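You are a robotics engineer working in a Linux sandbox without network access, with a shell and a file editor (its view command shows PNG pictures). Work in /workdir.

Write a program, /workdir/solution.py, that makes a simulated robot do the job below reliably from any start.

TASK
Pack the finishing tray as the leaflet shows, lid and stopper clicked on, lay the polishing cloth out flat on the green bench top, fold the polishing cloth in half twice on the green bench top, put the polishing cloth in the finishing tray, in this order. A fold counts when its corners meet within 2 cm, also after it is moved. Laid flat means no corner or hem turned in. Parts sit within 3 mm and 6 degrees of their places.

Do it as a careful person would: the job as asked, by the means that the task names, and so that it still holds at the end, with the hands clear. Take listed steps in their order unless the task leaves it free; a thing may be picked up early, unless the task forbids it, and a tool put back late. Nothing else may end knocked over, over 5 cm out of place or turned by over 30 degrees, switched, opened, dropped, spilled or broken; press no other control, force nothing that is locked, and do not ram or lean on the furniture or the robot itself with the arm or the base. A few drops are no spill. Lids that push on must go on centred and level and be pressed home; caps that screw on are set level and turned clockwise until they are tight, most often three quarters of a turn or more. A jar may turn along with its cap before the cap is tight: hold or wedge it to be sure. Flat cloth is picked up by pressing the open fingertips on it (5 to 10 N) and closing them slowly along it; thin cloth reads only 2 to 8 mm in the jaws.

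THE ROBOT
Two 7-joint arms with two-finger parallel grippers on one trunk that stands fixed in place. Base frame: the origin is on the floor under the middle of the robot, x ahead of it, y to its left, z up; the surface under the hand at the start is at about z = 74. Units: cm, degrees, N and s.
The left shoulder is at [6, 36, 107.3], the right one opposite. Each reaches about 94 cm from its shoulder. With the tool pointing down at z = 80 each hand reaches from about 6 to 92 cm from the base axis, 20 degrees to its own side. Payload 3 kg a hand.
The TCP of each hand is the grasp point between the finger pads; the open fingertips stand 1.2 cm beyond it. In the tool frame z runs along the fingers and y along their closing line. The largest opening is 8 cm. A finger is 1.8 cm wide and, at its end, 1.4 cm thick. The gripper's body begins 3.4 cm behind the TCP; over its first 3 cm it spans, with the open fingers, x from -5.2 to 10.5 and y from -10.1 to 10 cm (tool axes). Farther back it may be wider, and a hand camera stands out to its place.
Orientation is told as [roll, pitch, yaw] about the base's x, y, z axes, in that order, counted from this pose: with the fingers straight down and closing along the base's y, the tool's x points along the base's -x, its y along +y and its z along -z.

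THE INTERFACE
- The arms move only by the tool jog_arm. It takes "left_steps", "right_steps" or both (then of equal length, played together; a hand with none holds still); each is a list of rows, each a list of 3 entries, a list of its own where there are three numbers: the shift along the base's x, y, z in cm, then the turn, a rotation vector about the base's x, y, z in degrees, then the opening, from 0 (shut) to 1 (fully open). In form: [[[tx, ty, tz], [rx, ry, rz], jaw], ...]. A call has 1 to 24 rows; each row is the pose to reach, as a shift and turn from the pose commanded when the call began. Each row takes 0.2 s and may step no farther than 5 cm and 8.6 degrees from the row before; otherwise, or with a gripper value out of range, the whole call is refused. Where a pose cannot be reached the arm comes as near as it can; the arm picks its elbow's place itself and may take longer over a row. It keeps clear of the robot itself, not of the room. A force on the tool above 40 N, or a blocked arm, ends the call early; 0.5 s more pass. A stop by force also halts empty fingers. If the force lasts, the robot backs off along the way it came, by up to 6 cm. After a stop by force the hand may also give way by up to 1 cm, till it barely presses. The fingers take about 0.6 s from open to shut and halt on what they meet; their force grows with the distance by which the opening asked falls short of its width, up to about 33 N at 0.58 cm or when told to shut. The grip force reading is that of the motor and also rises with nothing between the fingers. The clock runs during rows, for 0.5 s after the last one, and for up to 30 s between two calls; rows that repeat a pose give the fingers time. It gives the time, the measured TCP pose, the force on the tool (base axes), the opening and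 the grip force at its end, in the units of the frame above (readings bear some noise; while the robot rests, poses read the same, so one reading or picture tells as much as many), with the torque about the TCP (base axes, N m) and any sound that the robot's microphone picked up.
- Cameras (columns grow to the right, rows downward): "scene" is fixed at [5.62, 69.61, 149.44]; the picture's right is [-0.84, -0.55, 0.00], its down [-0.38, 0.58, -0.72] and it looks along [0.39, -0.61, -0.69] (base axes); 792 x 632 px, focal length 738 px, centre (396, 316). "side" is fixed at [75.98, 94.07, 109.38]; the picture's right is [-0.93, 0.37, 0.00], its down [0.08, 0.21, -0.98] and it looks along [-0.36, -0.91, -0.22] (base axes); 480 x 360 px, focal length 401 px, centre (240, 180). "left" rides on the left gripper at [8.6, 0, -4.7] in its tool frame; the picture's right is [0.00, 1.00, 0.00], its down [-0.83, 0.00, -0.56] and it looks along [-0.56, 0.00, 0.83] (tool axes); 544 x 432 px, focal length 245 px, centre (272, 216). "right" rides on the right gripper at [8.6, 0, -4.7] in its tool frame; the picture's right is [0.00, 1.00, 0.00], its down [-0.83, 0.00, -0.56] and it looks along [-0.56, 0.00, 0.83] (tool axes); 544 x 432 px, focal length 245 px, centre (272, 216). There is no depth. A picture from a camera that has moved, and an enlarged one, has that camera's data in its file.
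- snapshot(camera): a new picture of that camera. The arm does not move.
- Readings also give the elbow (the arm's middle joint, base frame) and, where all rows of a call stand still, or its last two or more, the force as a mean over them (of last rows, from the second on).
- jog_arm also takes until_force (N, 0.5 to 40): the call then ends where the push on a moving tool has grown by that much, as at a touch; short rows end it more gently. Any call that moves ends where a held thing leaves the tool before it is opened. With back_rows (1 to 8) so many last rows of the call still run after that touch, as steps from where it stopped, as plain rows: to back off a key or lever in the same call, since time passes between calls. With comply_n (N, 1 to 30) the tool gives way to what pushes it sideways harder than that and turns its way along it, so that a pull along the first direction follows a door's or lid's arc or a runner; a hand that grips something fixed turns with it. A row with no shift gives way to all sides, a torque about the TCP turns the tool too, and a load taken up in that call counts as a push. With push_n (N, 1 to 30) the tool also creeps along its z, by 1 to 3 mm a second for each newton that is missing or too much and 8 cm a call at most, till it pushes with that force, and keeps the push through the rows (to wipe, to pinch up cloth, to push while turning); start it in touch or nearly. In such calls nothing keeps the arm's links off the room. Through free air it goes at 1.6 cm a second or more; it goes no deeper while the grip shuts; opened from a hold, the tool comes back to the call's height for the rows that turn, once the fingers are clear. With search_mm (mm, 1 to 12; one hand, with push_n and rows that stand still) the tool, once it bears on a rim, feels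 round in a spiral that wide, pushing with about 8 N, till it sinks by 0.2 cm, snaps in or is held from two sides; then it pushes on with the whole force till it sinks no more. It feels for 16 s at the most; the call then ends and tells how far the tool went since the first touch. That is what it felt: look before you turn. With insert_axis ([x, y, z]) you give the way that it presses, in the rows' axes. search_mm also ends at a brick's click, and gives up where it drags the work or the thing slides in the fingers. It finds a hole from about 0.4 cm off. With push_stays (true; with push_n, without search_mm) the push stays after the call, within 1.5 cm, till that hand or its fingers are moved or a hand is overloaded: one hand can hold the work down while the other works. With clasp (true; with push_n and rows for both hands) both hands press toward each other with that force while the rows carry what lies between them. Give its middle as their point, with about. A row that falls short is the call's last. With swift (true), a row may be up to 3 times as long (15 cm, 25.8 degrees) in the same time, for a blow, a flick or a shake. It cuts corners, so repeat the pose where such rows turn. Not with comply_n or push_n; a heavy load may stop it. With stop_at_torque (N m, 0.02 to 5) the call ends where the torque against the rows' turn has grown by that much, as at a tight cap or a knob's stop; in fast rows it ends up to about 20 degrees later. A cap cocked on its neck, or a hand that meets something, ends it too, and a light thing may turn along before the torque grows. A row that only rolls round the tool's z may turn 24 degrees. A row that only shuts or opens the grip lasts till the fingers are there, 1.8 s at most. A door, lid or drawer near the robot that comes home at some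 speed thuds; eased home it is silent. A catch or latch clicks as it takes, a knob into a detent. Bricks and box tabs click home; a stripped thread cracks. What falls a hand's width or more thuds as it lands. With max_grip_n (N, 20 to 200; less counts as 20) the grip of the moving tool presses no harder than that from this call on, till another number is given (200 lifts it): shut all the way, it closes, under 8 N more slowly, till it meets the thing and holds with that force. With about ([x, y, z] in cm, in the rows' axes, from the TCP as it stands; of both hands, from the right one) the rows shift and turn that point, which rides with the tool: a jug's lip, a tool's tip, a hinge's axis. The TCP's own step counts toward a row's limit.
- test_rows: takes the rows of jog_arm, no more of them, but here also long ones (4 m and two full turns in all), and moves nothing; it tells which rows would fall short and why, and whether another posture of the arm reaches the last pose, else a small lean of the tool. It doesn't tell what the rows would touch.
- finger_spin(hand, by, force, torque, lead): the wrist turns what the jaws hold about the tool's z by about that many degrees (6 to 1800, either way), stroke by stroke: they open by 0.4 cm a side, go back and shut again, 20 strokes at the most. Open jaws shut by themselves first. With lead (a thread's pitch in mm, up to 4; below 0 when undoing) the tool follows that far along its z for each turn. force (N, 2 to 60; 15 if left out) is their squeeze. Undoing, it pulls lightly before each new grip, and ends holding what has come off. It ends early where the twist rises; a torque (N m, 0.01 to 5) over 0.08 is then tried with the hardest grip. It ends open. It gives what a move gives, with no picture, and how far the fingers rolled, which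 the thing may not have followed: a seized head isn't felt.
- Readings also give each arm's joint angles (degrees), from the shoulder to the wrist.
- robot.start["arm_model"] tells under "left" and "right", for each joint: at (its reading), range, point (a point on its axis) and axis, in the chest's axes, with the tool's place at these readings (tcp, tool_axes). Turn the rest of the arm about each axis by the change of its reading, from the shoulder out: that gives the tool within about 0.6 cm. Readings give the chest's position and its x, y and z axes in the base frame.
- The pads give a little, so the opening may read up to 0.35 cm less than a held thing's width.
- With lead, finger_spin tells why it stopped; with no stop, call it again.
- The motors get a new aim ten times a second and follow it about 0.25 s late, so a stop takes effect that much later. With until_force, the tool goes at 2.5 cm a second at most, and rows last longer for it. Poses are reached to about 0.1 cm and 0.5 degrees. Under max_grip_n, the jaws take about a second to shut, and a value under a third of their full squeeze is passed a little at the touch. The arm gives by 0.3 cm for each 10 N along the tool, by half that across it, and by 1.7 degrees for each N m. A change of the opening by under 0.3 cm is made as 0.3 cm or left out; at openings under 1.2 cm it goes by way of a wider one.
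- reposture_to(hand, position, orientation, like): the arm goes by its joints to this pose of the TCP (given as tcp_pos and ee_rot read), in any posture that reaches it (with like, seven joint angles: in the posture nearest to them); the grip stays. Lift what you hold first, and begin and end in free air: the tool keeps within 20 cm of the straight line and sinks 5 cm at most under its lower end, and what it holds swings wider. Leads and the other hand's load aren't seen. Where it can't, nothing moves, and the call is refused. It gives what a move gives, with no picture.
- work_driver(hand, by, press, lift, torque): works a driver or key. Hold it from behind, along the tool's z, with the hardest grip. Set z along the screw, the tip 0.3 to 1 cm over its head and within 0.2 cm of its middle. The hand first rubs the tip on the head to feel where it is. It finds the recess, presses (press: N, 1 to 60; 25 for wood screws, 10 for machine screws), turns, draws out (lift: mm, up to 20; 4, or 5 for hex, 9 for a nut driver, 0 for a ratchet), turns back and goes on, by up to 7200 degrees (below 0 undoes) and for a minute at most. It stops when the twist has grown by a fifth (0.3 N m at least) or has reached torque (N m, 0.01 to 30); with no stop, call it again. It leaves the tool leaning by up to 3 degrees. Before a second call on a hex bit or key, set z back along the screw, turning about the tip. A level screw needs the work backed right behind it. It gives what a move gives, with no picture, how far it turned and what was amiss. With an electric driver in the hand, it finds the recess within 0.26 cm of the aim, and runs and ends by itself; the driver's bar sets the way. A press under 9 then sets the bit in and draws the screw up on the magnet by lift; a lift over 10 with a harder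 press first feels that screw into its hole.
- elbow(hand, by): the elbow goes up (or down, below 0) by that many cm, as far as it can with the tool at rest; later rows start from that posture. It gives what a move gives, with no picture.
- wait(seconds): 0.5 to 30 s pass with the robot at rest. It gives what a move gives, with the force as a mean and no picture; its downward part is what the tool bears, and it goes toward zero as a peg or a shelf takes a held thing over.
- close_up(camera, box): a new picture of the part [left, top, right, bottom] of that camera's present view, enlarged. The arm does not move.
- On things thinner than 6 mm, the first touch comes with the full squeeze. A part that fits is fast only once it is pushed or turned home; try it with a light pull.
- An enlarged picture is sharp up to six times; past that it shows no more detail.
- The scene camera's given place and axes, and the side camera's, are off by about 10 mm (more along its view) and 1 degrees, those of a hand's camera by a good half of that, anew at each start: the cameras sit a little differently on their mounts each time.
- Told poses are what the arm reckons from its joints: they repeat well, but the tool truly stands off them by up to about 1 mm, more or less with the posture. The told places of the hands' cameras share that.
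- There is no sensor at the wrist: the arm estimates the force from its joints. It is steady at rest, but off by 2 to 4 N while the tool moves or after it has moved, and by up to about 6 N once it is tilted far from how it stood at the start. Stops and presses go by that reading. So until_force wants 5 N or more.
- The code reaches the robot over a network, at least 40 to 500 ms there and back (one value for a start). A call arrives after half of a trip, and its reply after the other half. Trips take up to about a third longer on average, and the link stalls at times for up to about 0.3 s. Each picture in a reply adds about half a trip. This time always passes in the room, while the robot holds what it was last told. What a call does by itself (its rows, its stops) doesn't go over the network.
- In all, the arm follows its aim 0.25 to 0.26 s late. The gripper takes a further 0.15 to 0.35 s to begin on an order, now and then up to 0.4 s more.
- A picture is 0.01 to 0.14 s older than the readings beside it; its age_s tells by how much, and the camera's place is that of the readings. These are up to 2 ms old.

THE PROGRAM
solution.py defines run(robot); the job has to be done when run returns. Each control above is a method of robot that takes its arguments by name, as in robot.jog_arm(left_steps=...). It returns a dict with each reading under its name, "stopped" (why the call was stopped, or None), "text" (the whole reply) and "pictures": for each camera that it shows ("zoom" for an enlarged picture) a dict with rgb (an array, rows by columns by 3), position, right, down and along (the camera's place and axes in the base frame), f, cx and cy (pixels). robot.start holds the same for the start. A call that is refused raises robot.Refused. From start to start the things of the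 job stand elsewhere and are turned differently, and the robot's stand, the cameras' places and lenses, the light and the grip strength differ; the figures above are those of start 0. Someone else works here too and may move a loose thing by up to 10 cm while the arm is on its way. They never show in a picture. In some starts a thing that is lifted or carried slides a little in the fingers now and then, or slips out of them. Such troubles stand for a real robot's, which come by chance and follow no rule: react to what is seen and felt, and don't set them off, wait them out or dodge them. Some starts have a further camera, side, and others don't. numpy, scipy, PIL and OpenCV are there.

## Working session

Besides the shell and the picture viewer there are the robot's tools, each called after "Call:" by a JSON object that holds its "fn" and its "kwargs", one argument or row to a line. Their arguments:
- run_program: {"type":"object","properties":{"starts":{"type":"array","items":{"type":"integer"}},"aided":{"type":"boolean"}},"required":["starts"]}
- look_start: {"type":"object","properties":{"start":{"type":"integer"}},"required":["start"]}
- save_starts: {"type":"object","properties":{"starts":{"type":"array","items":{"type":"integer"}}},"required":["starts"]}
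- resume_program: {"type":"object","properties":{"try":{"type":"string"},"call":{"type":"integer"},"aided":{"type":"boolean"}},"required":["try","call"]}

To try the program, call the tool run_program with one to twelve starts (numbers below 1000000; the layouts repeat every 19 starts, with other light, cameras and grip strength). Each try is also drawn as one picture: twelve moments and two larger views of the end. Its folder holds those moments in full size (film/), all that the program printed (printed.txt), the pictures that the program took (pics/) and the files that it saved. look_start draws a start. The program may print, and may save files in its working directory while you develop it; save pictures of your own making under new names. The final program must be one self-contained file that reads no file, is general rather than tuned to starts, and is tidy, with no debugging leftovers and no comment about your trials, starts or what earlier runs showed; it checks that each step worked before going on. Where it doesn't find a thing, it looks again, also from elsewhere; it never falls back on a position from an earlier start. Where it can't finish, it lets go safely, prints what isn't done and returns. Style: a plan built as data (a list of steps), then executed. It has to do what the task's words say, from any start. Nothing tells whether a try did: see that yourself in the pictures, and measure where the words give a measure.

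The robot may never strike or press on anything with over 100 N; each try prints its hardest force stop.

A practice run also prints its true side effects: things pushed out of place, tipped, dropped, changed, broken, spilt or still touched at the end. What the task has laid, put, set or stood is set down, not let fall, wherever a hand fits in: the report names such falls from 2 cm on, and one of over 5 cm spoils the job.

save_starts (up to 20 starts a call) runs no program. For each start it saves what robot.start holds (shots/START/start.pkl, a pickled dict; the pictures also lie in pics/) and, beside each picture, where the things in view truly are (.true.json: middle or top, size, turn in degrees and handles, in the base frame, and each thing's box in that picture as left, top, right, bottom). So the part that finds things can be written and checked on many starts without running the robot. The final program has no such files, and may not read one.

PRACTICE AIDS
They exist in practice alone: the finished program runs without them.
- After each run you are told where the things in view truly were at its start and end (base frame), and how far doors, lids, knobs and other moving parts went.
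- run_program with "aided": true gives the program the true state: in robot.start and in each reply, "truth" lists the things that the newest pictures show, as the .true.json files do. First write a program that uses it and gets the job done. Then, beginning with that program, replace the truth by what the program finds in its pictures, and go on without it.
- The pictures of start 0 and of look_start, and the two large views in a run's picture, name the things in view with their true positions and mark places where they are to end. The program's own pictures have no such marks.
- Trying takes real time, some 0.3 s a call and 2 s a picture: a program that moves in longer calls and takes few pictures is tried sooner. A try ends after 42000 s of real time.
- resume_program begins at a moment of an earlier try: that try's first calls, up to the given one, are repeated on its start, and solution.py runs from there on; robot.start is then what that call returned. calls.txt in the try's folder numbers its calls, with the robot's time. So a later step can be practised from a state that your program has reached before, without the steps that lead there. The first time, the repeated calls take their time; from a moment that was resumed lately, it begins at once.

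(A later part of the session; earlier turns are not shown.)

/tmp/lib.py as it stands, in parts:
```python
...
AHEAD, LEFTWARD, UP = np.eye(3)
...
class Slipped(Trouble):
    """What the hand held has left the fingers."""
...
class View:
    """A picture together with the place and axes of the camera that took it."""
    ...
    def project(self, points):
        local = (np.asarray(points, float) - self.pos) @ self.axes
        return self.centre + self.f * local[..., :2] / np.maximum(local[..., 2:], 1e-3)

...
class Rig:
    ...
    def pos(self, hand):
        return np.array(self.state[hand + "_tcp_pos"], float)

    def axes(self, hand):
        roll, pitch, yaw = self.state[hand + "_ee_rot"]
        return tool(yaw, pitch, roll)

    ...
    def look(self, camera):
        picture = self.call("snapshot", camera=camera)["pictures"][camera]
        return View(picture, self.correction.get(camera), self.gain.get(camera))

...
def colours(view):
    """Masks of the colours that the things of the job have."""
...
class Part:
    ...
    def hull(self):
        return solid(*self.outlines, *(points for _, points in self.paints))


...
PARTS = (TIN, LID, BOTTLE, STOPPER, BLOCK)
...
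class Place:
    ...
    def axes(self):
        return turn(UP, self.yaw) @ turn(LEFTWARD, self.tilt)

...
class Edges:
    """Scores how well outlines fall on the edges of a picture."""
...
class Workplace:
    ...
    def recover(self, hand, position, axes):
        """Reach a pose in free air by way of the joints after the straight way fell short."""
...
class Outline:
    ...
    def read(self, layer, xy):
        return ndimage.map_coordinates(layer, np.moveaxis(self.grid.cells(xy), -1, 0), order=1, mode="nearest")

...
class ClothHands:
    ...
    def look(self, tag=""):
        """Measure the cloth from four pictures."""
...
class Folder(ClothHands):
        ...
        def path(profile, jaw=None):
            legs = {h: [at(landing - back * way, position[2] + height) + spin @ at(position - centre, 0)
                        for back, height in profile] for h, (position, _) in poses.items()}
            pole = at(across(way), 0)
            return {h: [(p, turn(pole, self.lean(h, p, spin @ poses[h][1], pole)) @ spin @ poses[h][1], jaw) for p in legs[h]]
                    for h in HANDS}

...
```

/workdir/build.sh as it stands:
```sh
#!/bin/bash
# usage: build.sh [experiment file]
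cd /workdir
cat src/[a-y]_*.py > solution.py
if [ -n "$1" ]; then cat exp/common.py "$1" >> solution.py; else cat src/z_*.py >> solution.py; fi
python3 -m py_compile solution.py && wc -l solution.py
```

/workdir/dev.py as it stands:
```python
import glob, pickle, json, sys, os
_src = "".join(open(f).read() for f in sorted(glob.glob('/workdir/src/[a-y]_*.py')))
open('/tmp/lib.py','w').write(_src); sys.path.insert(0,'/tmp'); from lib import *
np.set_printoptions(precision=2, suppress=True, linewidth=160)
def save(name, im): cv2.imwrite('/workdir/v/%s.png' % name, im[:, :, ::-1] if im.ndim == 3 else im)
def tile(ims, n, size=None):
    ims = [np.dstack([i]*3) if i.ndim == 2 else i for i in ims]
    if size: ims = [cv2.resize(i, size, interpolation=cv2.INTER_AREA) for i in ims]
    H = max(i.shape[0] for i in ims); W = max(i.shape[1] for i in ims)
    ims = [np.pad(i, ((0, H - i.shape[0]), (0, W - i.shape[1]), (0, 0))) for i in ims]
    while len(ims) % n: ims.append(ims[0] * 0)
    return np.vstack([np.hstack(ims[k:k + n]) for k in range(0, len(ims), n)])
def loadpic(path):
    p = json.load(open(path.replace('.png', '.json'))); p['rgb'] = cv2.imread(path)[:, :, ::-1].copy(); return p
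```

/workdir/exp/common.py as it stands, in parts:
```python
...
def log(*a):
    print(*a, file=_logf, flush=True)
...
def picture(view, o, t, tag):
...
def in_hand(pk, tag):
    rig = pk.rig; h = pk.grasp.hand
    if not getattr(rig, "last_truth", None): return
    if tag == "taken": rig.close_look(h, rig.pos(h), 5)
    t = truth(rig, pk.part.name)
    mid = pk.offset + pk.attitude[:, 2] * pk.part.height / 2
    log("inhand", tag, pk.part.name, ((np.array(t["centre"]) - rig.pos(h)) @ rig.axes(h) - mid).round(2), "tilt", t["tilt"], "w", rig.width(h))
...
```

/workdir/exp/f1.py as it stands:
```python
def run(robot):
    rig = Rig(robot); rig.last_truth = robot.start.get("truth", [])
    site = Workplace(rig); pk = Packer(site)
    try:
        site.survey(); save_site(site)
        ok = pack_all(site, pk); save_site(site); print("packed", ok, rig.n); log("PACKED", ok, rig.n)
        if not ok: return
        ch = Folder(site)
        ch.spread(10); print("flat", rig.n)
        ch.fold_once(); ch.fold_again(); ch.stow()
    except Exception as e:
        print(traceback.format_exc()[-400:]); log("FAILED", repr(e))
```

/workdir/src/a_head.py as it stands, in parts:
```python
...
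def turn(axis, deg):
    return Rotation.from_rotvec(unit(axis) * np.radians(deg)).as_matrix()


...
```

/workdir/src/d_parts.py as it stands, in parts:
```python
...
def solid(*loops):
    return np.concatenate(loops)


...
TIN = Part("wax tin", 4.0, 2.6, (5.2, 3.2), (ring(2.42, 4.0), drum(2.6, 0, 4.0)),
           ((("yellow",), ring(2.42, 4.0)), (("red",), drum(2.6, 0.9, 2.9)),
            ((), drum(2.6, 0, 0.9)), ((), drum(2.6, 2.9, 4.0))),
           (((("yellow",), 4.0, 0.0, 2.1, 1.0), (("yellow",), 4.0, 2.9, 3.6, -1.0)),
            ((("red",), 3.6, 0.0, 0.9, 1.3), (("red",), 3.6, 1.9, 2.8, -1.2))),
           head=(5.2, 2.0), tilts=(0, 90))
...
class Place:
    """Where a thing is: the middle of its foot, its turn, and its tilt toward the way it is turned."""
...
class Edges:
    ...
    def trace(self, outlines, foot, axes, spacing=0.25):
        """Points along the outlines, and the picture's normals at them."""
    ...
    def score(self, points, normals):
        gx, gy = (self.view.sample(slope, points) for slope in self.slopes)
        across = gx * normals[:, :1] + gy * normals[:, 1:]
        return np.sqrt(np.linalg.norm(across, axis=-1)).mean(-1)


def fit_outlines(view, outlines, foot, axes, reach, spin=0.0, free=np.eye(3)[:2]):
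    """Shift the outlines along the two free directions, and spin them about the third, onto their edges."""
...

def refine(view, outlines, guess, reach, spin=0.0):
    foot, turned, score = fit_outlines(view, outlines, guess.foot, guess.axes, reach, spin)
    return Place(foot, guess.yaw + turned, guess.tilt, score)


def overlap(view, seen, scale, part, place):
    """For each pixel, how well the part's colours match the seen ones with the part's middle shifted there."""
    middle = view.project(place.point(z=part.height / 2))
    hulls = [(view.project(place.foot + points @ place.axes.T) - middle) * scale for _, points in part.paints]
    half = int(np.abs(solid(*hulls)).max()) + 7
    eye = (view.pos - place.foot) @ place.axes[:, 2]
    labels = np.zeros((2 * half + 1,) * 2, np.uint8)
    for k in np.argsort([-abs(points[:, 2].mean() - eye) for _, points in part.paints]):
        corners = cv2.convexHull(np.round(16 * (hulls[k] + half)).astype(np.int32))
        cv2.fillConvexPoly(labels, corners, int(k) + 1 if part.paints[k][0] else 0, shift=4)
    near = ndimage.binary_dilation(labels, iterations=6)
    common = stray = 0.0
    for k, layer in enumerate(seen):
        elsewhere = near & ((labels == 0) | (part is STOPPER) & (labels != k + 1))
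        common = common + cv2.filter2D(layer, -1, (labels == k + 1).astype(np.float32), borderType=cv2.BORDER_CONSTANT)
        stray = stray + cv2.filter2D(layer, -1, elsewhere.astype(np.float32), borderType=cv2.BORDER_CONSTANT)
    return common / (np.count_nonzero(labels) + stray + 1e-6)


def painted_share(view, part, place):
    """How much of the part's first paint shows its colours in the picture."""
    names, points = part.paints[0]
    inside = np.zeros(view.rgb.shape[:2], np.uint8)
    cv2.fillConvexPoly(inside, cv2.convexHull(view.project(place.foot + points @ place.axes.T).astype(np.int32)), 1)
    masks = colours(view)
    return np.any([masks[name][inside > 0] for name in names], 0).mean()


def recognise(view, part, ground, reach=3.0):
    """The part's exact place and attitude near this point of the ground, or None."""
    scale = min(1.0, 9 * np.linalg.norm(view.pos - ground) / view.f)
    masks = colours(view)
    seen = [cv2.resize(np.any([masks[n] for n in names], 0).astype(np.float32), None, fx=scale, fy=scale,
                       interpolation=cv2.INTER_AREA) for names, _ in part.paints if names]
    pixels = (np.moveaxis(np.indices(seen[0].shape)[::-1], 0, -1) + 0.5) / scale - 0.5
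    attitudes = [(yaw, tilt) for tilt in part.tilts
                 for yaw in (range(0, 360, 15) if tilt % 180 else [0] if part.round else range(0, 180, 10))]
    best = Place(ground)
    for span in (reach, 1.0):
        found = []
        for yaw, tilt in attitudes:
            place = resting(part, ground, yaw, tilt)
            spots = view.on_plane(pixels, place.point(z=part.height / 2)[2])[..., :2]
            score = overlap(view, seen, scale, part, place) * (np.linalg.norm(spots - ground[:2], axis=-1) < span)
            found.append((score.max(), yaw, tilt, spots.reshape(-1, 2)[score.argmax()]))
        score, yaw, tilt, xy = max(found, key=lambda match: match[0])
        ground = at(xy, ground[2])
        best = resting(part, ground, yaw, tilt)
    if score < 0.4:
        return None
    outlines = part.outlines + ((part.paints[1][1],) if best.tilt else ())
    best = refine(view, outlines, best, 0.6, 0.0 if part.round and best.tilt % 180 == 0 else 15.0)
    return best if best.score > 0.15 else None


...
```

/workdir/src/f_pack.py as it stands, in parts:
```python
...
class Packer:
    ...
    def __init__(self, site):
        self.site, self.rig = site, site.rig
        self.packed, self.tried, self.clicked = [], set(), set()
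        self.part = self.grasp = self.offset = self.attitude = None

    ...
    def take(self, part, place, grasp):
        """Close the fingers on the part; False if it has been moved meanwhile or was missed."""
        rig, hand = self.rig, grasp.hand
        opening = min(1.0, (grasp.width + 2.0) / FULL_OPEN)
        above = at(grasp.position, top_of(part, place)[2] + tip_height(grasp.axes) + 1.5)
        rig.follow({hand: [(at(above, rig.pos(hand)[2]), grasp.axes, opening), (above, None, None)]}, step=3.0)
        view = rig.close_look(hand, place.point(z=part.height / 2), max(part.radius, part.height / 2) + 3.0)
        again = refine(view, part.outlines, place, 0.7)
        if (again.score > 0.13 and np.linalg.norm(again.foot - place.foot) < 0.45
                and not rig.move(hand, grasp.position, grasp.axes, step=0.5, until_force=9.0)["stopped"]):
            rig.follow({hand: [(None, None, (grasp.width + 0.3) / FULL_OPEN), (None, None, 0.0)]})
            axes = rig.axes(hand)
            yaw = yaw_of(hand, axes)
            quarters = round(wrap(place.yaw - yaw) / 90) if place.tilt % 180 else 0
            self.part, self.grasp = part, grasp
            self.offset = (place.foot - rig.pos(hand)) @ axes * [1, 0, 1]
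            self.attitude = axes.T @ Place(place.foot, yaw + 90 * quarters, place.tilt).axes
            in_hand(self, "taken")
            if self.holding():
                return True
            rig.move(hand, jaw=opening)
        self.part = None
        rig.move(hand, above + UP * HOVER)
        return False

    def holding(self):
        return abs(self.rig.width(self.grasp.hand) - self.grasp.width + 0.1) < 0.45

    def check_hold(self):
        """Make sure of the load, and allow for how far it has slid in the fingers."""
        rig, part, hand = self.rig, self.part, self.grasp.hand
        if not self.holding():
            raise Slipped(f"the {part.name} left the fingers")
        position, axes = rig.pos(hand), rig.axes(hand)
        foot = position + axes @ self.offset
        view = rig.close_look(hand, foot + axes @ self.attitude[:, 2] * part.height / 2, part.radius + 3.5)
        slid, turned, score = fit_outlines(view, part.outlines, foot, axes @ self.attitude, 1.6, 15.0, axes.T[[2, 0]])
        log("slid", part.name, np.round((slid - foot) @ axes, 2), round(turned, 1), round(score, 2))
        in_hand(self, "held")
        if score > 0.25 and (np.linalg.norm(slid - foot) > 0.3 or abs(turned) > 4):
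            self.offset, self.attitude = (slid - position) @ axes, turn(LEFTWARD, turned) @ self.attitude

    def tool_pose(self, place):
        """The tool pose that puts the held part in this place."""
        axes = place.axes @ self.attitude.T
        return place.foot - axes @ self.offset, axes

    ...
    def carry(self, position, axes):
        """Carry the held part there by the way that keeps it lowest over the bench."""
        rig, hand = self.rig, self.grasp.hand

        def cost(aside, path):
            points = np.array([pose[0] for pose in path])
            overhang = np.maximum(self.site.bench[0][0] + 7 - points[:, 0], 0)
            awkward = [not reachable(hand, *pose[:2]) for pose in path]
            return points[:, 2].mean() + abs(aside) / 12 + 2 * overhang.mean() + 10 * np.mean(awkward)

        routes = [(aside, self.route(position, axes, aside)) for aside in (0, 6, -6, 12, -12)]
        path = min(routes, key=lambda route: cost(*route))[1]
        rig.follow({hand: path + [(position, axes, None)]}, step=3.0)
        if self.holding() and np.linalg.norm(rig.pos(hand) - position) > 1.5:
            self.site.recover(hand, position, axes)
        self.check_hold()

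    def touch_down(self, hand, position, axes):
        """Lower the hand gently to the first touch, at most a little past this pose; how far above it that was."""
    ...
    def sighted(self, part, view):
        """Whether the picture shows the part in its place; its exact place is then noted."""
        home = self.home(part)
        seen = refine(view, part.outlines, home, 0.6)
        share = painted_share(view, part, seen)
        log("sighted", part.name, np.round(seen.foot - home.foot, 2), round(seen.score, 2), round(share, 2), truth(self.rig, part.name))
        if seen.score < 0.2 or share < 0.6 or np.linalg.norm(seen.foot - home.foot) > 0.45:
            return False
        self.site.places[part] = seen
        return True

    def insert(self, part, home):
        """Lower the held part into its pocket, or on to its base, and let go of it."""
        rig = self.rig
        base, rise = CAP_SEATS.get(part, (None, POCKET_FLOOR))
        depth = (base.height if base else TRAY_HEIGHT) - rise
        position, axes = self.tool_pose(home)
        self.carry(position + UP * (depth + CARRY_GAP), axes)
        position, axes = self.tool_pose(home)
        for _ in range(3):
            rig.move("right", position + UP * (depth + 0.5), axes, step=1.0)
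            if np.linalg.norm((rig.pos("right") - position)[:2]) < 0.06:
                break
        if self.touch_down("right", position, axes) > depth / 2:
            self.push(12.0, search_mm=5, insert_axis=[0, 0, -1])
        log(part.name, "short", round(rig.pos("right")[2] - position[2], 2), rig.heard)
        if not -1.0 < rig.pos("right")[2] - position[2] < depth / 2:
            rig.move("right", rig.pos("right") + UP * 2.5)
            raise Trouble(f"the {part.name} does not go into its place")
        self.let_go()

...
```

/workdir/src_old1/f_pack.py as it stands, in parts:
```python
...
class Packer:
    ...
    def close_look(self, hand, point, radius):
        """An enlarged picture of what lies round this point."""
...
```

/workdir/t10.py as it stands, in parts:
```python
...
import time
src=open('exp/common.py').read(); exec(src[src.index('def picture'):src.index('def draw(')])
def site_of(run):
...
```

View /workdir/v/a.png

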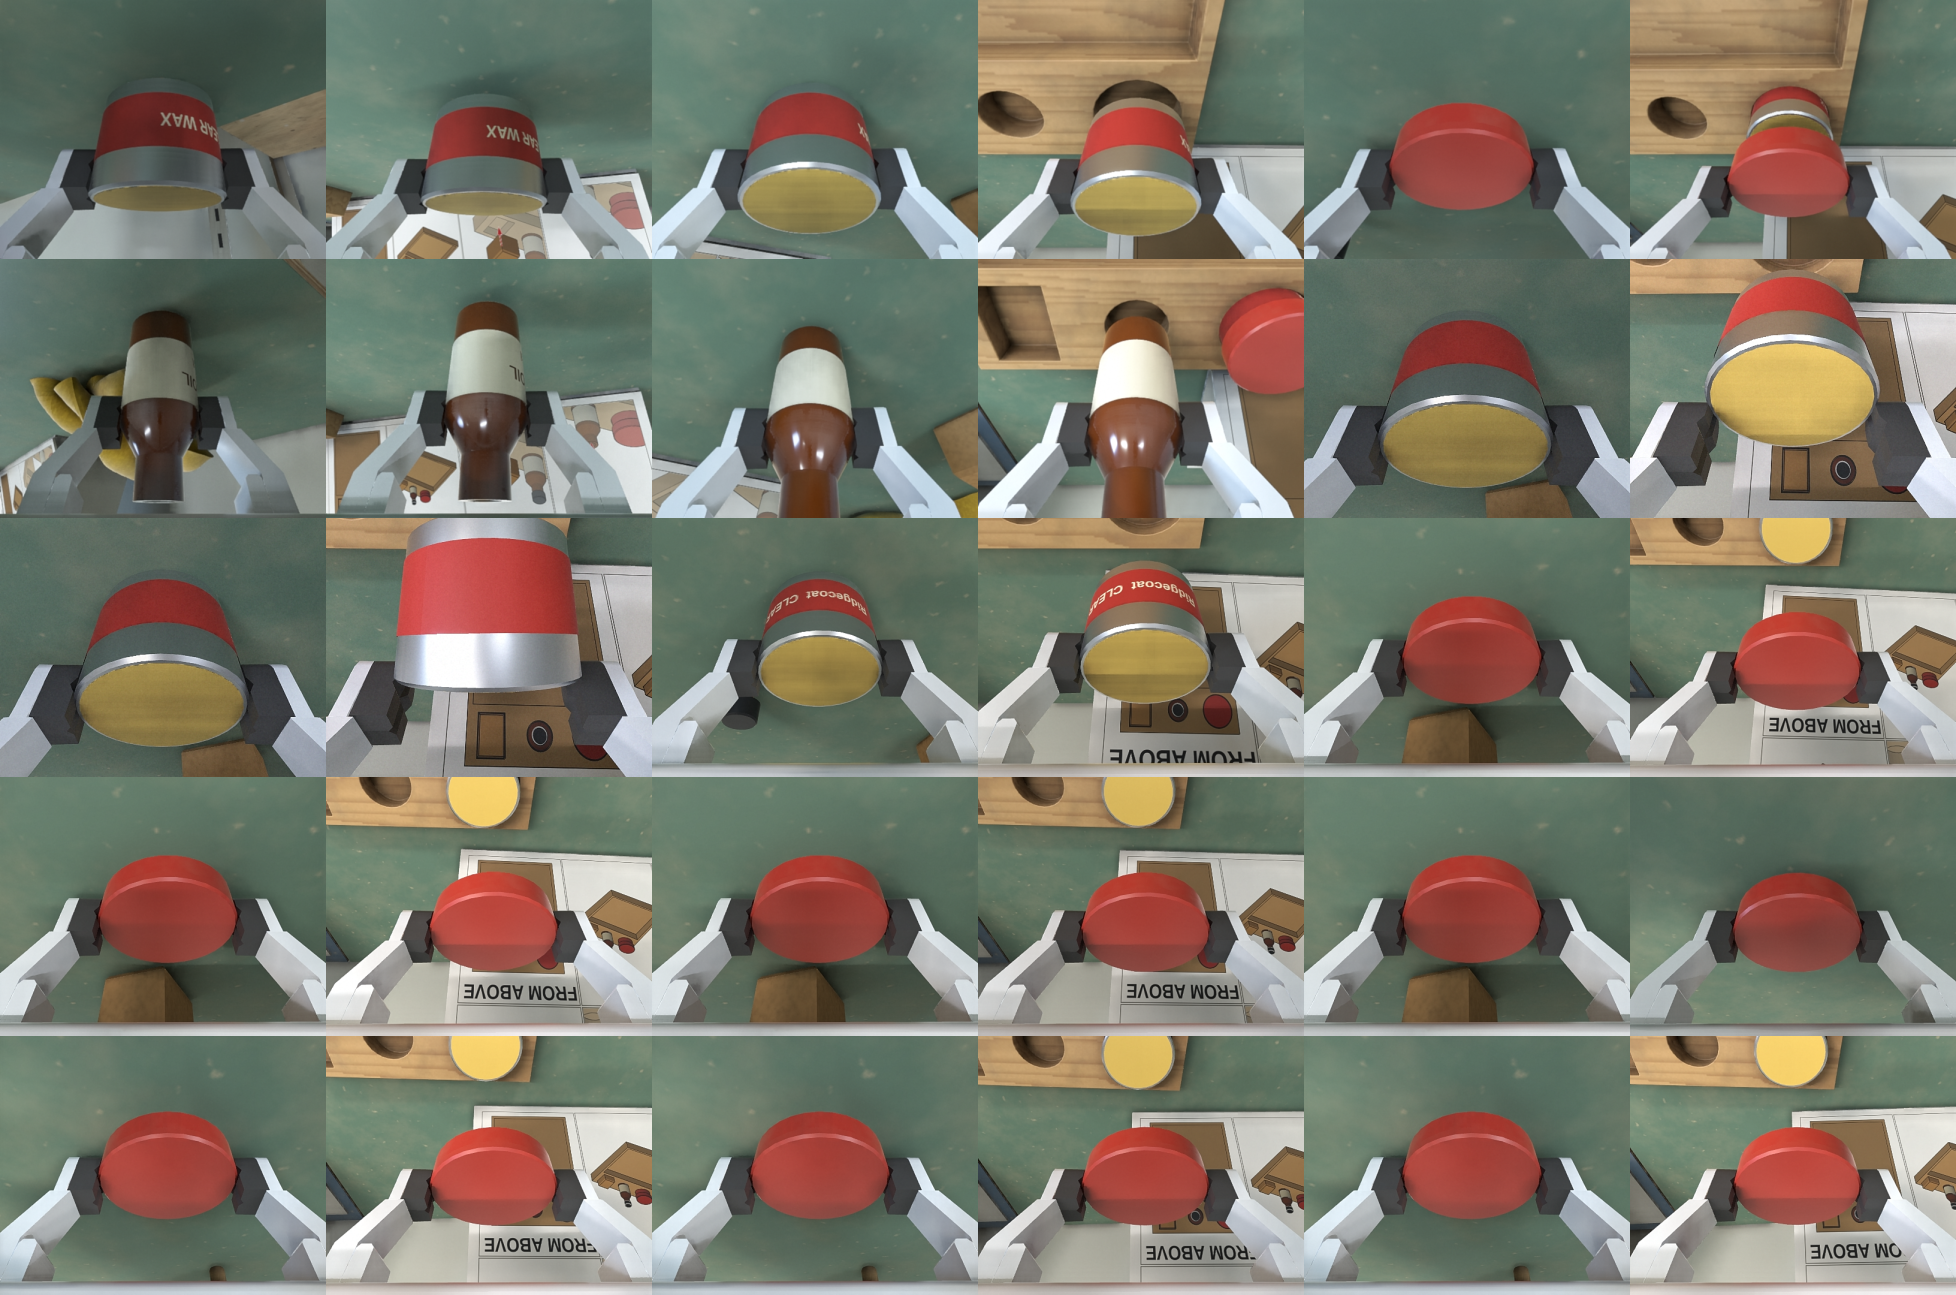

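```bash
cd /workdir && cat > t12.py <<'E'
from dev import *
import re
NAMES={p.name:p for p in PARTS}
def pairs(run):
    L=open(run+'/log.txt').read().split('\n'); n=0; ref=None; out=[]
    pics=sorted(glob.glob(run+'/pics/*_zoom.png')); nums=[int(l.split()[0]) for l in open(run+'/calls.txt') if 'close_up' in l]
    for l in L:
        if l.startswith('#'): n=int(l.split()[0][1:])
        if l.startswith('measured') and 'Place' in l:
            place=eval(re.search(r'Place\(.*?\)\) ',l).group(0),dict(Place=Place,array=np.array,np=np))
        if l.startswith('inhand'):
            name=re.match(r'inhand \w+ (.*?) \[',l).group(1); v=np.array(re.findall(r'\[([^\]]*)\]',l)[0].split(),float)
            tilt=float(l.split('tilt ')[1].split()[0])
            p=[q for q,k in zip(pics,nums) if k==n+1]
            if not p: continue
            if 'taken' in l: ref=(p[0],place)
            elif ref: out.append((NAMES[name],ref[0],p[0],v,tilt,ref[1]))
    return out
def plain(p):
    s=245/p['f']; M=np.array([[s,0,272-p['cx']*s],[0,s,216-p['cy']*s]])
    im=cv2.GaussianBlur(p['rgb'],(0,0),0.4/s)
    q=dict(p); q.update(rgb=cv2.warpAffine(im,M,(544,432),borderMode=cv2.BORDER_REPLICATE),f=245,cx=272,cy=216)
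    ok=cv2.erode(cv2.warpAffine(np.ones(im.shape[:2],np.uint8),M,(544,432)),np.ones((7,7)))
    return View(q),ok>0
def grain(view):
    gx,gy=Edges(view,1.3).slopes
    z=((gx+1j*gy)**2).sum(-1)
    return z/(np.abs(z)+0.03**2)
if __name__=='__main__':
    R=[]
    for run in sorted(glob.glob('runs/038_start*')+glob.glob('runs/040_start*')):
        for part,a,b,v,tilt,place in pairs(run):
            (A,oa),(B,ob)=plain(loadpic(a)),plain(loadpic(b))
            m=np.zeros((432,544),np.uint8); cv2.fillConvexPoly(m,cv2.convexHull(A.project(place.foot+part.hull@place.axes.T).astype(np.int32)),1)
            m=(m>0)&oa&ob
            ga,gb=grain(A),grain(B)
            def c(gb): return (ga[m]*gb[m].conj()).real.sum()/np.sqrt((abs(ga[m])**2).sum()*(abs(gb[m])**2).sum())
            R.append((c(gb),c(np.roll(gb,5,0)),c(np.roll(gb,-5,0)),part.name,np.abs(v).max(),run[5:],b[-12:-9]))
    for r in sorted(R)[:32]: print('%.2f (%.2f %.2f) %s true %.2f %s %s'%r)
    for n in NAMES:
        x=np.array([r[:3] for r in R if r[3]==n and r[4]<0.25]); print(n,len(x),x.min(0),np.median(x,0),x.max(0))
E
python3 t12.py
```

```text
-0.09 (-0.08 -0.09) wax tin true 1.97 038_start3 063
-0.02 (-0.01 -0.04) wax tin true 2.25 038_start3 073
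0.03 (0.06 -0.02) wax tin true 0.98 038_start3 053
0.18 (0.12 0.21) wax tin lid true 1.51 038_start8 206
0.18 (0.10 0.27) wax tin lid true 1.74 038_start5 132
0.26 (0.21 0.27) wax tin lid true 1.92 038_start9 109
0.30 (0.27 0.26) wax tin lid true 1.50 038_start14 111
0.31 (0.22 0.30) wax tin lid true 0.30 038_start5 149
0.48 (0.55 0.22) wax tin lid true 0.14 038_start8 100
0.48 (0.28 0.17) teak oil bottle true 0.11 040_start7 180
0.48 (0.54 0.21) wax tin lid true 0.07 038_start8 111
0.51 (0.24 0.15) teak oil bottle true 0.16 040_start7 319
0.51 (0.29 0.34) teak oil bottle true 0.09 040_start7 162
0.53 (0.33 0.42) wax tin lid true 0.15 038_start7 095
0.53 (0.23 0.13) teak oil bottle true 0.21 040_start7 250
0.57 (0.31 0.52) wax tin lid true 0.13 038_start7 180
0.58 (0.35 0.33) teak oil bottle true 0.26 040_start7 300
0.58 (0.61 0.23) wax tin lid true 0.12 038_start8 122
0.58 (0.61 0.29) wax tin lid true 0.14 038_start5 108
0.58 (0.62 0.30) wax tin lid true 0.12 038_start5 119
0.59 (0.34 0.40) wax tin lid true 0.12 038_start7 084
0.59 (0.40 0.32) wax tin lid true 0.06 038_start7 073
0.59 (0.38 0.32) teak oil bottle true 0.30 040_start7 230
0.60 (0.34 0.29) teak oil bottle true 0.06 040_start0 125
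0.60 (0.35 0.57) wax tin lid true 0.21 038_start7 106
0.61 (0.13 0.34) bottle stopper true 0.07 038_start14 277
0.61 (0.51 0.26) wax tin lid true 0.03 038_start8 145
0.61 (0.38 0.32) teak oil bottle true 1.51 040_start0 176
0.61 (0.21 0.27) bottle stopper true 0.07 038_start14 187
0.62 (0.29 0.64) wax tin lid true 0.09 038_start0 109
0.62 (0.40 0.35) teak oil bottle true 1.31 040_start0 150
0.62 (0.37 0.32) teak oil bottle true 1.65 040_start0 227
wax tin 15 [0.72 0.33 0.31] [0.82 0.42 0.42] [0.87 0.56 0.52]
wax tin lid 111 [0.48 0.29 0.21] [0.74 0.42 0.42] [0.9  0.62 0.7 ]
teak oil bottle 18 [0.48 0.23 0.13] [0.68 0.38 0.37] [0.76 0.45 0.44]
bottle stopper 18 [0.61 0.13 0.21] [0.68 0.21 0.27] [0.81 0.31 0.4 ]
cork rubbing block 2 [0.69 0.29 0.29] [0.69 0.33 0.33] [0.7  0.37 0.37]
```

```bash
cd /workdir && python3 - <<'E'
s=open('src/f_pack.py').read()
a=s.index("    def check_hold(self):"); b=s.index("    def tool_pose(self, place):")
s=s[:a]+'''    def has_slid(self):
        """Whether the load's edges no longer lie where the hand's camera saw them when it was gripped."""
        inside, before = self.imprint
        now = edge_grain(self.rig.look(self.grasp.hand))[inside]
        match = np.vdot(before, now).real / (np.linalg.norm(before) * np.linalg.norm(now))
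        log("match", self.part.name, round(match, 2))
        in_hand(self, "held")
        return match < 0.4

'''+s[b:]
s=s.replace('''            in_hand(self, "taken")
            if self.holding():
                return True
''','''            if self.holding():
                view = rig.look(hand)
                inside = silhouette(view, part.hull, place)
                self.imprint = inside, edge_grain(view)[inside]
                in_hand(self, "taken")
                return True
''')
s=s.replace("self.part = self.grasp = self.offset = self.attitude = None","self.part = self.grasp = self.offset = self.attitude = self.imprint = None")
s=s.replace('''            self.site.recover(hand, position, axes)
        self.check_hold()
''','''            self.site.recover(hand, position, axes)
        if not self.holding():
            raise Slipped(f"the {self.part.name} left the fingers")
''')
s=s.replace('''        position, axes = self.tool_pose(home)
        for _ in range(3):
''','''        if self.has_slid():
            self.offset = self.offset - 1.2 * UP @ axes
            raise Slipped(f"the {part.name} slid in the fingers")
        for _ in range(3):
''')
s=s.replace("if seen.score < 0.2 or share < 0.6","if seen.score < 0.24 or share < 0.6")
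open('src/f_pack.py','w').write(s)
s=open('src/d_parts.py').read()
a=s.index("def painted_share("); b=s.index("def recognise(")
s=s[:a]+'''def silhouette(view, points, place):
    """The mask of the picture that the hull of these points of a part covers."""
    inside = np.zeros(view.rgb.shape[:2], np.uint8)
    cv2.fillConvexPoly(inside, cv2.convexHull(view.project(place.foot + points @ place.axes.T).astype(np.int32)), 1)
    return inside > 0


def painted_share(view, part, place):
    """How much of the part's first paint shows its colours in the picture."""
    (names, points), masks = part.paints[0], colours(view)
    return np.any([masks[name] for name in names], 0)[silhouette(view, points, place)].mean()


def edge_grain(view):
    """The direction of the edge at each pixel as a complex number, whatever its sign and contrast."""
    gx, gy = Edges(view, 1.3).slopes
    grain = ((gx + 1j * gy) ** 2).sum(-1)
    return grain / (np.abs(grain) + 1e-3)


'''+s[b:]
open('src/d_parts.py','w').write(s)
s=open('exp/common.py').read()
s=s.replace('''    if tag == "taken": rig.close_look(h, rig.pos(h), 5)\n''','')
open('exp/common.py','w').write(s)
E
grep -n "fit_outlines" src/*.py; grep -n "Slipped" src/*.py
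```

```text
src/d_parts.py:143:def fit_outlines(view, outlines, foot, axes, reach, spin=0.0, free=np.eye(3)[:2]):
src/d_parts.py:167:    foot, turned, score = fit_outlines(view, outlines, guess.foot, guess.axes, reach, spin)
src/a_head.py:26:class Slipped(Trouble):
src/f_pack.py:210:            raise Slipped(f"the {self.part.name} left the fingers")
src/f_pack.py:302:            raise Slipped(f"the {part.name} slid in the fingers")
```

```bash
cd /workdir && python3 - <<'E'
s=open('src/d_parts.py').read()
a=s.index("def fit_outlines("); b=s.index("def overlap(")
s=s[:a]+'''def refine(view, outlines, guess, reach, spin=0.0):
    """The place near the guess, shifted and spun on the level, at which the outlines fall on edges."""
    middle = solid(*outlines).mean(0)
    outlines = [outline - middle for outline in outlines]
    pivot = guess.foot + guess.axes @ middle
    per_cm = view.f / max((pivot - view.pos) @ view.axes[:, 2], 1.0)
    size = np.linalg.norm(solid(*outlines), axis=1).max()
    cell, turned = reach / 7, 0.0
    while True:
        edges = Edges(view, max(0.9, 0.6 * cell * per_cm))
        steps = np.stack(np.meshgrid(*[np.arange(-7, 8) * cell] * 2, 0.0), -1).reshape(-1, 3)
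        notch = np.degrees(1.5 * cell / size)
        best = (-1.0,)
        for angle in np.arange(-np.ceil(spin / notch), np.ceil(spin / notch) + 1) * notch:
            points, normals = edges.trace(outlines, pivot, turn(UP, turned + angle) @ guess.axes)
            scores = edges.score(points + steps[:, None], normals)
            best = max(best, (scores.max(), angle, int(scores.argmax())))
        pivot, turned = pivot + steps[best[2]], turned + best[1]
        if cell < 0.02:
            return Place(pivot - turn(UP, turned) @ guess.axes @ middle, guess.yaw + turned, guess.tilt, best[0])
        cell, spin = cell / 3.5, min(spin, 1.5 * notch)


'''+s[b:]
open('src/d_parts.py','w').write(s)
s=open('src/a_head.py').read()
s=s.replace('''class Slipped(Trouble):
    """What the hand held has left the fingers."""


''','')
open('src/a_head.py','w').write(s)
E
sed -i 's/raise Slipped/raise Trouble/' src/f_pack.py && ./build.sh exp/f1.py && python3 - <<'E'
import sys; sys.path.insert(0,'/workdir')
from dev import *
p=loadpic('/workdir/runs/040_start0/pics/041_zoom.png'); print(recognise(View(p),TIN,np.array([37.,35.8,74])))
E
```

```text
1925 solution.py
Traceback (most recent call last):
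  File "<stdin>", line 3, in <module>
  File "/tmp/lib.py", line 586, in recognise
    score = overlap(view, seen, scale, part, place) * (np.linalg.norm(spots - ground[:2], axis=-1) < span)
            ~~~~~~~^^^^^^^^^^^^^^^^^^^^^^^^^^^^^^^^
  File "/tmp/lib.py", line 546, in overlap
    common = common + cv2.filter2D(layer, -1, (labels == k + 1).astype(np.float32), borderType=cv2.BORDER_CONSTANT)
                                              ~~~~~~~~~~~~~~~~~~~~~~~~^^^^^^^^^^^^
numpy._core._exceptions._ArrayMemoryError: Unable to allocate 4.05 GiB for an array with shape (32973, 32973) and data type float32
```

Call:
{"fn": "run_program", "kwargs": {
  "starts": [0,7,3,14],
  "aided": true
}}

```text
start 0: the program ran to its end; ended at 761 s after 377 calls; force stops 0; side effects: none; picture: runs/041_start0/film.png
truly, at the start (base frame, cm): wax tin middle [37.1, 35.8, 76.0], turned -122.0 degrees; teak oil bottle middle [62.5, 32.5, 78.1], turned 125.0 degrees; cork rubbing block middle [49.5, 9.6, 75.8], turned -16.0 degrees; wax tin lid middle [39.0, 20.8, 74.6], turned 173.0 degrees; bottle stopper middle [46.8, 15.8, 75.2], turned 102.0 degrees; polishing cloth middle [69.9, 19.3, 75.8], its own corners [[64.9, 27.5, 74.2], [57.7, 20.6, 74.1], [79.7, 15.6, 74.1], [72.0, 25.3, 74.1]], 27% lying open; green bench top top [58.5, -10.0, 74.0], turned -90.0 degrees; finishing tray top [43.5, -43.0, 74.6], turned -90.0 degrees; leaflet middle [74.0, -16.7, 87.3], turned -91.0 degrees; finishing tray middle [47.0, -43.0, 75.4], turned -90.0 degrees
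truly, at the end (base frame, cm): wax tin middle [58.2, -35.9, 77.2], turned -165.0 degrees; teak oil bottle middle [58.2, -43.6, 79.3], turned 132.0 degrees; cork rubbing block middle [58.0, -51.0, 77.0], turned 89.0 degrees; wax tin lid middle [58.2, -35.9, 79.0], turned 153.0 degrees; bottle stopper middle [58.2, -43.6, 83.4], turned -1.0 degrees; polishing cloth middle [46.6, 1.2, 74.2], its own corners [[63.5, 17.2, 74.8], [32.6, 16.7, 75.2], [29.3, -15.0, 74.1], [62.2, -13.9, 74.2]], 95% lying open; green bench top top [58.5, -10.0, 74.0], turned -90.0 degrees; finishing tray top [43.4, -43.1, 74.6], turned -91.0 degrees
packed True 175
Traceback (most recent call last):
  File "solution.py", line 1922, in run
    ch.spread(10); print("flat", rig.n)
    ~~~~~~~~~^^^^
  File "solution.py", line 1720, in spread
    raise Trouble("the cloth does not lie flat")
<run_path>.Trouble: the cloth does not lie flat

start 7: the program ran to its end; ended at 765 s after 375 calls; force stops 8, the hardest at 89 N; side effects: none; picture: runs/041_start7/film.png
truly, at the start (base frame, cm): wax tin middle [29.3, -3.5, 76.0], turned -31.0 degrees; teak oil bottle middle [46.2, 30.6, 78.1], turned -26.0 degrees; cork rubbing block middle [35.7, 16.3, 75.8], turned -70.0 degrees; wax tin lid middle [26.8, 17.4, 74.6], turned 5.0 degrees; bottle stopper middle [38.8, -3.5, 75.2], turned 30.0 degrees; polishing cloth middle [60.0, 20.0, 75.9], its own corners [[54.3, 25.5, 74.1], [48.6, 17.0, 74.4], [67.7, 13.7, 74.1], [64.4, 28.4, 74.1]], 25% lying open; green bench top top [48.5, -10.0, 74.0], turned -90.0 degrees; finishing tray top [33.5, -43.0, 74.6], turned -90.0 degrees; leaflet middle [66.1, -18.1, 87.3], turned -93.0 degrees; finishing tray middle [37.0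, -43.0, 75.4], turned -90.0 degrees
truly, at the end (base frame, cm): wax tin middle [48.2, -35.6, 77.2], turned -66.0 degrees; teak oil bottle middle [48.1, -43.5, 79.3], turned -70.0 degrees; cork rubbing block middle [48.1, -50.8, 77.0], turned -90.0 degrees; wax tin lid middle [48.2, -35.6, 79.0], turned 7.0 degrees; bottle stopper middle [48.1, -43.5, 83.4], turned -5.0 degrees; polishing cloth middle [32.8, 2.8, 74.7], its own corners [[46.2, -12.1, 74.4], [20.7, -6.0, 74.4], [32.7, 13.1, 74.4], [43.5, 12.5, 76.0]], 58% lying open; green bench top top [48.5, -10.0, 74.0], turned -90.0 degrees; finishing tray top [33.5, -43.0, 74.6], turned -90.0 degrees
packed True 165
Traceback (most recent call last):
  File "solution.py", line 1922, in run
    ch.spread(10); print("flat", rig.n)
    ~~~~~~~~~^^^^
  File "solution.py", line 1720, in spread
    raise Trouble("the cloth does not lie flat")
<run_path>.Trouble: the cloth does not lie flat

start 3: the program ran to its end; ended at 863 s after 381 calls; force stops 0; side effects: none; picture: runs/041_start3/film.png
truly, at the start (base frame, cm): wax tin middle [41.2, 6.1, 76.0], turned 160.0 degrees; teak oil bottle middle [45.6, 40.6, 78.1], turned 82.0 degrees; cork rubbing block middle [51.9, 17.8, 75.8], turned -124.0 degrees; wax tin lid middle [42.4, 29.3, 74.6], turned 56.0 degrees; bottle stopper middle [53.4, 28.2, 75.2], turned 14.0 degrees; polishing cloth middle [76.8, 24.9, 76.0], its own corners [[70.1, 29.3, 74.1], [67.7, 19.9, 74.3], [84.4, 24.3, 74.2], [84.1, 32.9, 74.7]], 23% lying open; green bench top top [63.5, -5.0, 74.0], turned -90.0 degrees; finishing tray top [48.5, -38.0, 74.6], turned -90.0 degrees; leaflet middle [79.2, -12.7, 87.3], turned -92.0 degrees; finishing tray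 middle [52.0, -38.0, 75.4], turned -90.0 degrees
truly, at the end (base frame, cm): wax tin middle [63.3, -30.4, 77.2], turned 130.0 degrees; teak oil bottle middle [63.1, -38.3, 79.3], turned 24.0 degrees; cork rubbing block middle [59.3, -19.5, 75.8], turned -99.0 degrees; wax tin lid middle [63.3, -30.4, 79.0], turned -55.0 degrees; bottle stopper middle [63.1, -38.3, 83.4], turned -23.0 degrees; polishing cloth middle [50.1, 5.5, 74.6], its own corners [[64.1, 19.4, 74.1], [66.2, -5.7, 74.1], [34.0, -9.9, 74.1], [43.8, 9.2, 74.1]], 66% lying open; green bench top top [63.5, -5.0, 74.0], turned -90.0 degrees; finishing tray top [48.5, -38.0, 74.6], turned -90.0 degrees; finishing tray middle [52.0, -38.0, 75.4], turned -90.0 degrees
the cork rubbing block left the fingers
packed True 176
Traceback (most recent call last):
  File "solution.py", line 1922, in run
    ch.spread(10); print("flat", rig.n)
    ~~~~~~~~~^^^^
  File "solution.py", line 1720, in spread
    raise Trouble("the cloth does not lie flat")
<run_path>.Trouble: the cloth does not lie flat

start 14: the program ran to its end; ended at 213 s after 131 calls; force stops 0; side effects: none; picture: runs/041_start14/film.png
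truly, at the start (base frame, cm): wax tin middle [45.1, 26.6, 76.0], turned 66.0 degrees; teak oil bottle middle [44.7, 0.8, 78.1], turned -115.0 degrees; cork rubbing block middle [47.2, 14.4, 75.8], turned -6.0 degrees; wax tin lid middle [64.7, 3.3, 74.6], turned -106.0 degrees; bottle stopper middle [54.8, 17.4, 75.2], turned 38.0 degrees; polishing cloth middle [71.0, 27.2, 76.1], its own corners [[65.1, 31.7, 74.1], [60.6, 22.1, 74.1], [81.2, 25.7, 74.3], [74.6, 36.9, 74.1]], 23% lying open; green bench top top [68.5, -10.0, 74.0], turned -90.0 degrees; finishing tray top [53.5, -43.0, 74.6], turned -90.0 degrees; finishing tray middle [57.0, -43.0, 75.4], turned -90.0 degrees; leaflet middle [87.3, -27.1, 87.3], turned -92.0 degrees
truly, at the end (base frame, cm): wax tin middle [68.3, -35.5, 77.2], turned 28.0 degrees; teak oil bottle middle [68.1, -43.3, 79.3], turned -149.0 degrees; cork rubbing block middle [47.2, 14.4, 75.8], turned -6.0 degrees; wax tin lid middle [68.3, -35.5, 79.0], turned -130.0 degrees; bottle stopper middle [55.2, 11.1, 75.2], turned -32.0 degrees; polishing cloth middle [71.0, 27.2, 76.1], its own corners [[65.1, 31.7, 74.1], [60.6, 22.1, 74.1], [81.2, 25.7, 74.3], [74.6, 36.9, 74.1]], 23% lying open; green bench top top [68.5, -10.0, 74.0], turned -90.0 degrees; finishing tray top [53.5, -43.0, 74.6], turned -90.0 degrees; finishing tray middle [57.0, -43.0, 75.4], turned -90.0 degrees; leaflet middle [87.3, -27.1, 87.3], turned -92.0 degrees; double groove rail middle [66.0, -75.5, 75.1], turned 0.0 degrees; double groove rail middle [59.0, -75.5, 75.1], turned 0.0 degrees; single groove rail middle [52.0, -75.5, 75.1], turned 0.0 degrees; leaflet middle [87.4, -83.0, 87.3], turned -90.0 degrees
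no hand fits round the bottle stopper
no hand fits round the bottle stopper
no hand fits round the bottle stopper
no hand fits round the bottle stopper
packed False 131
```

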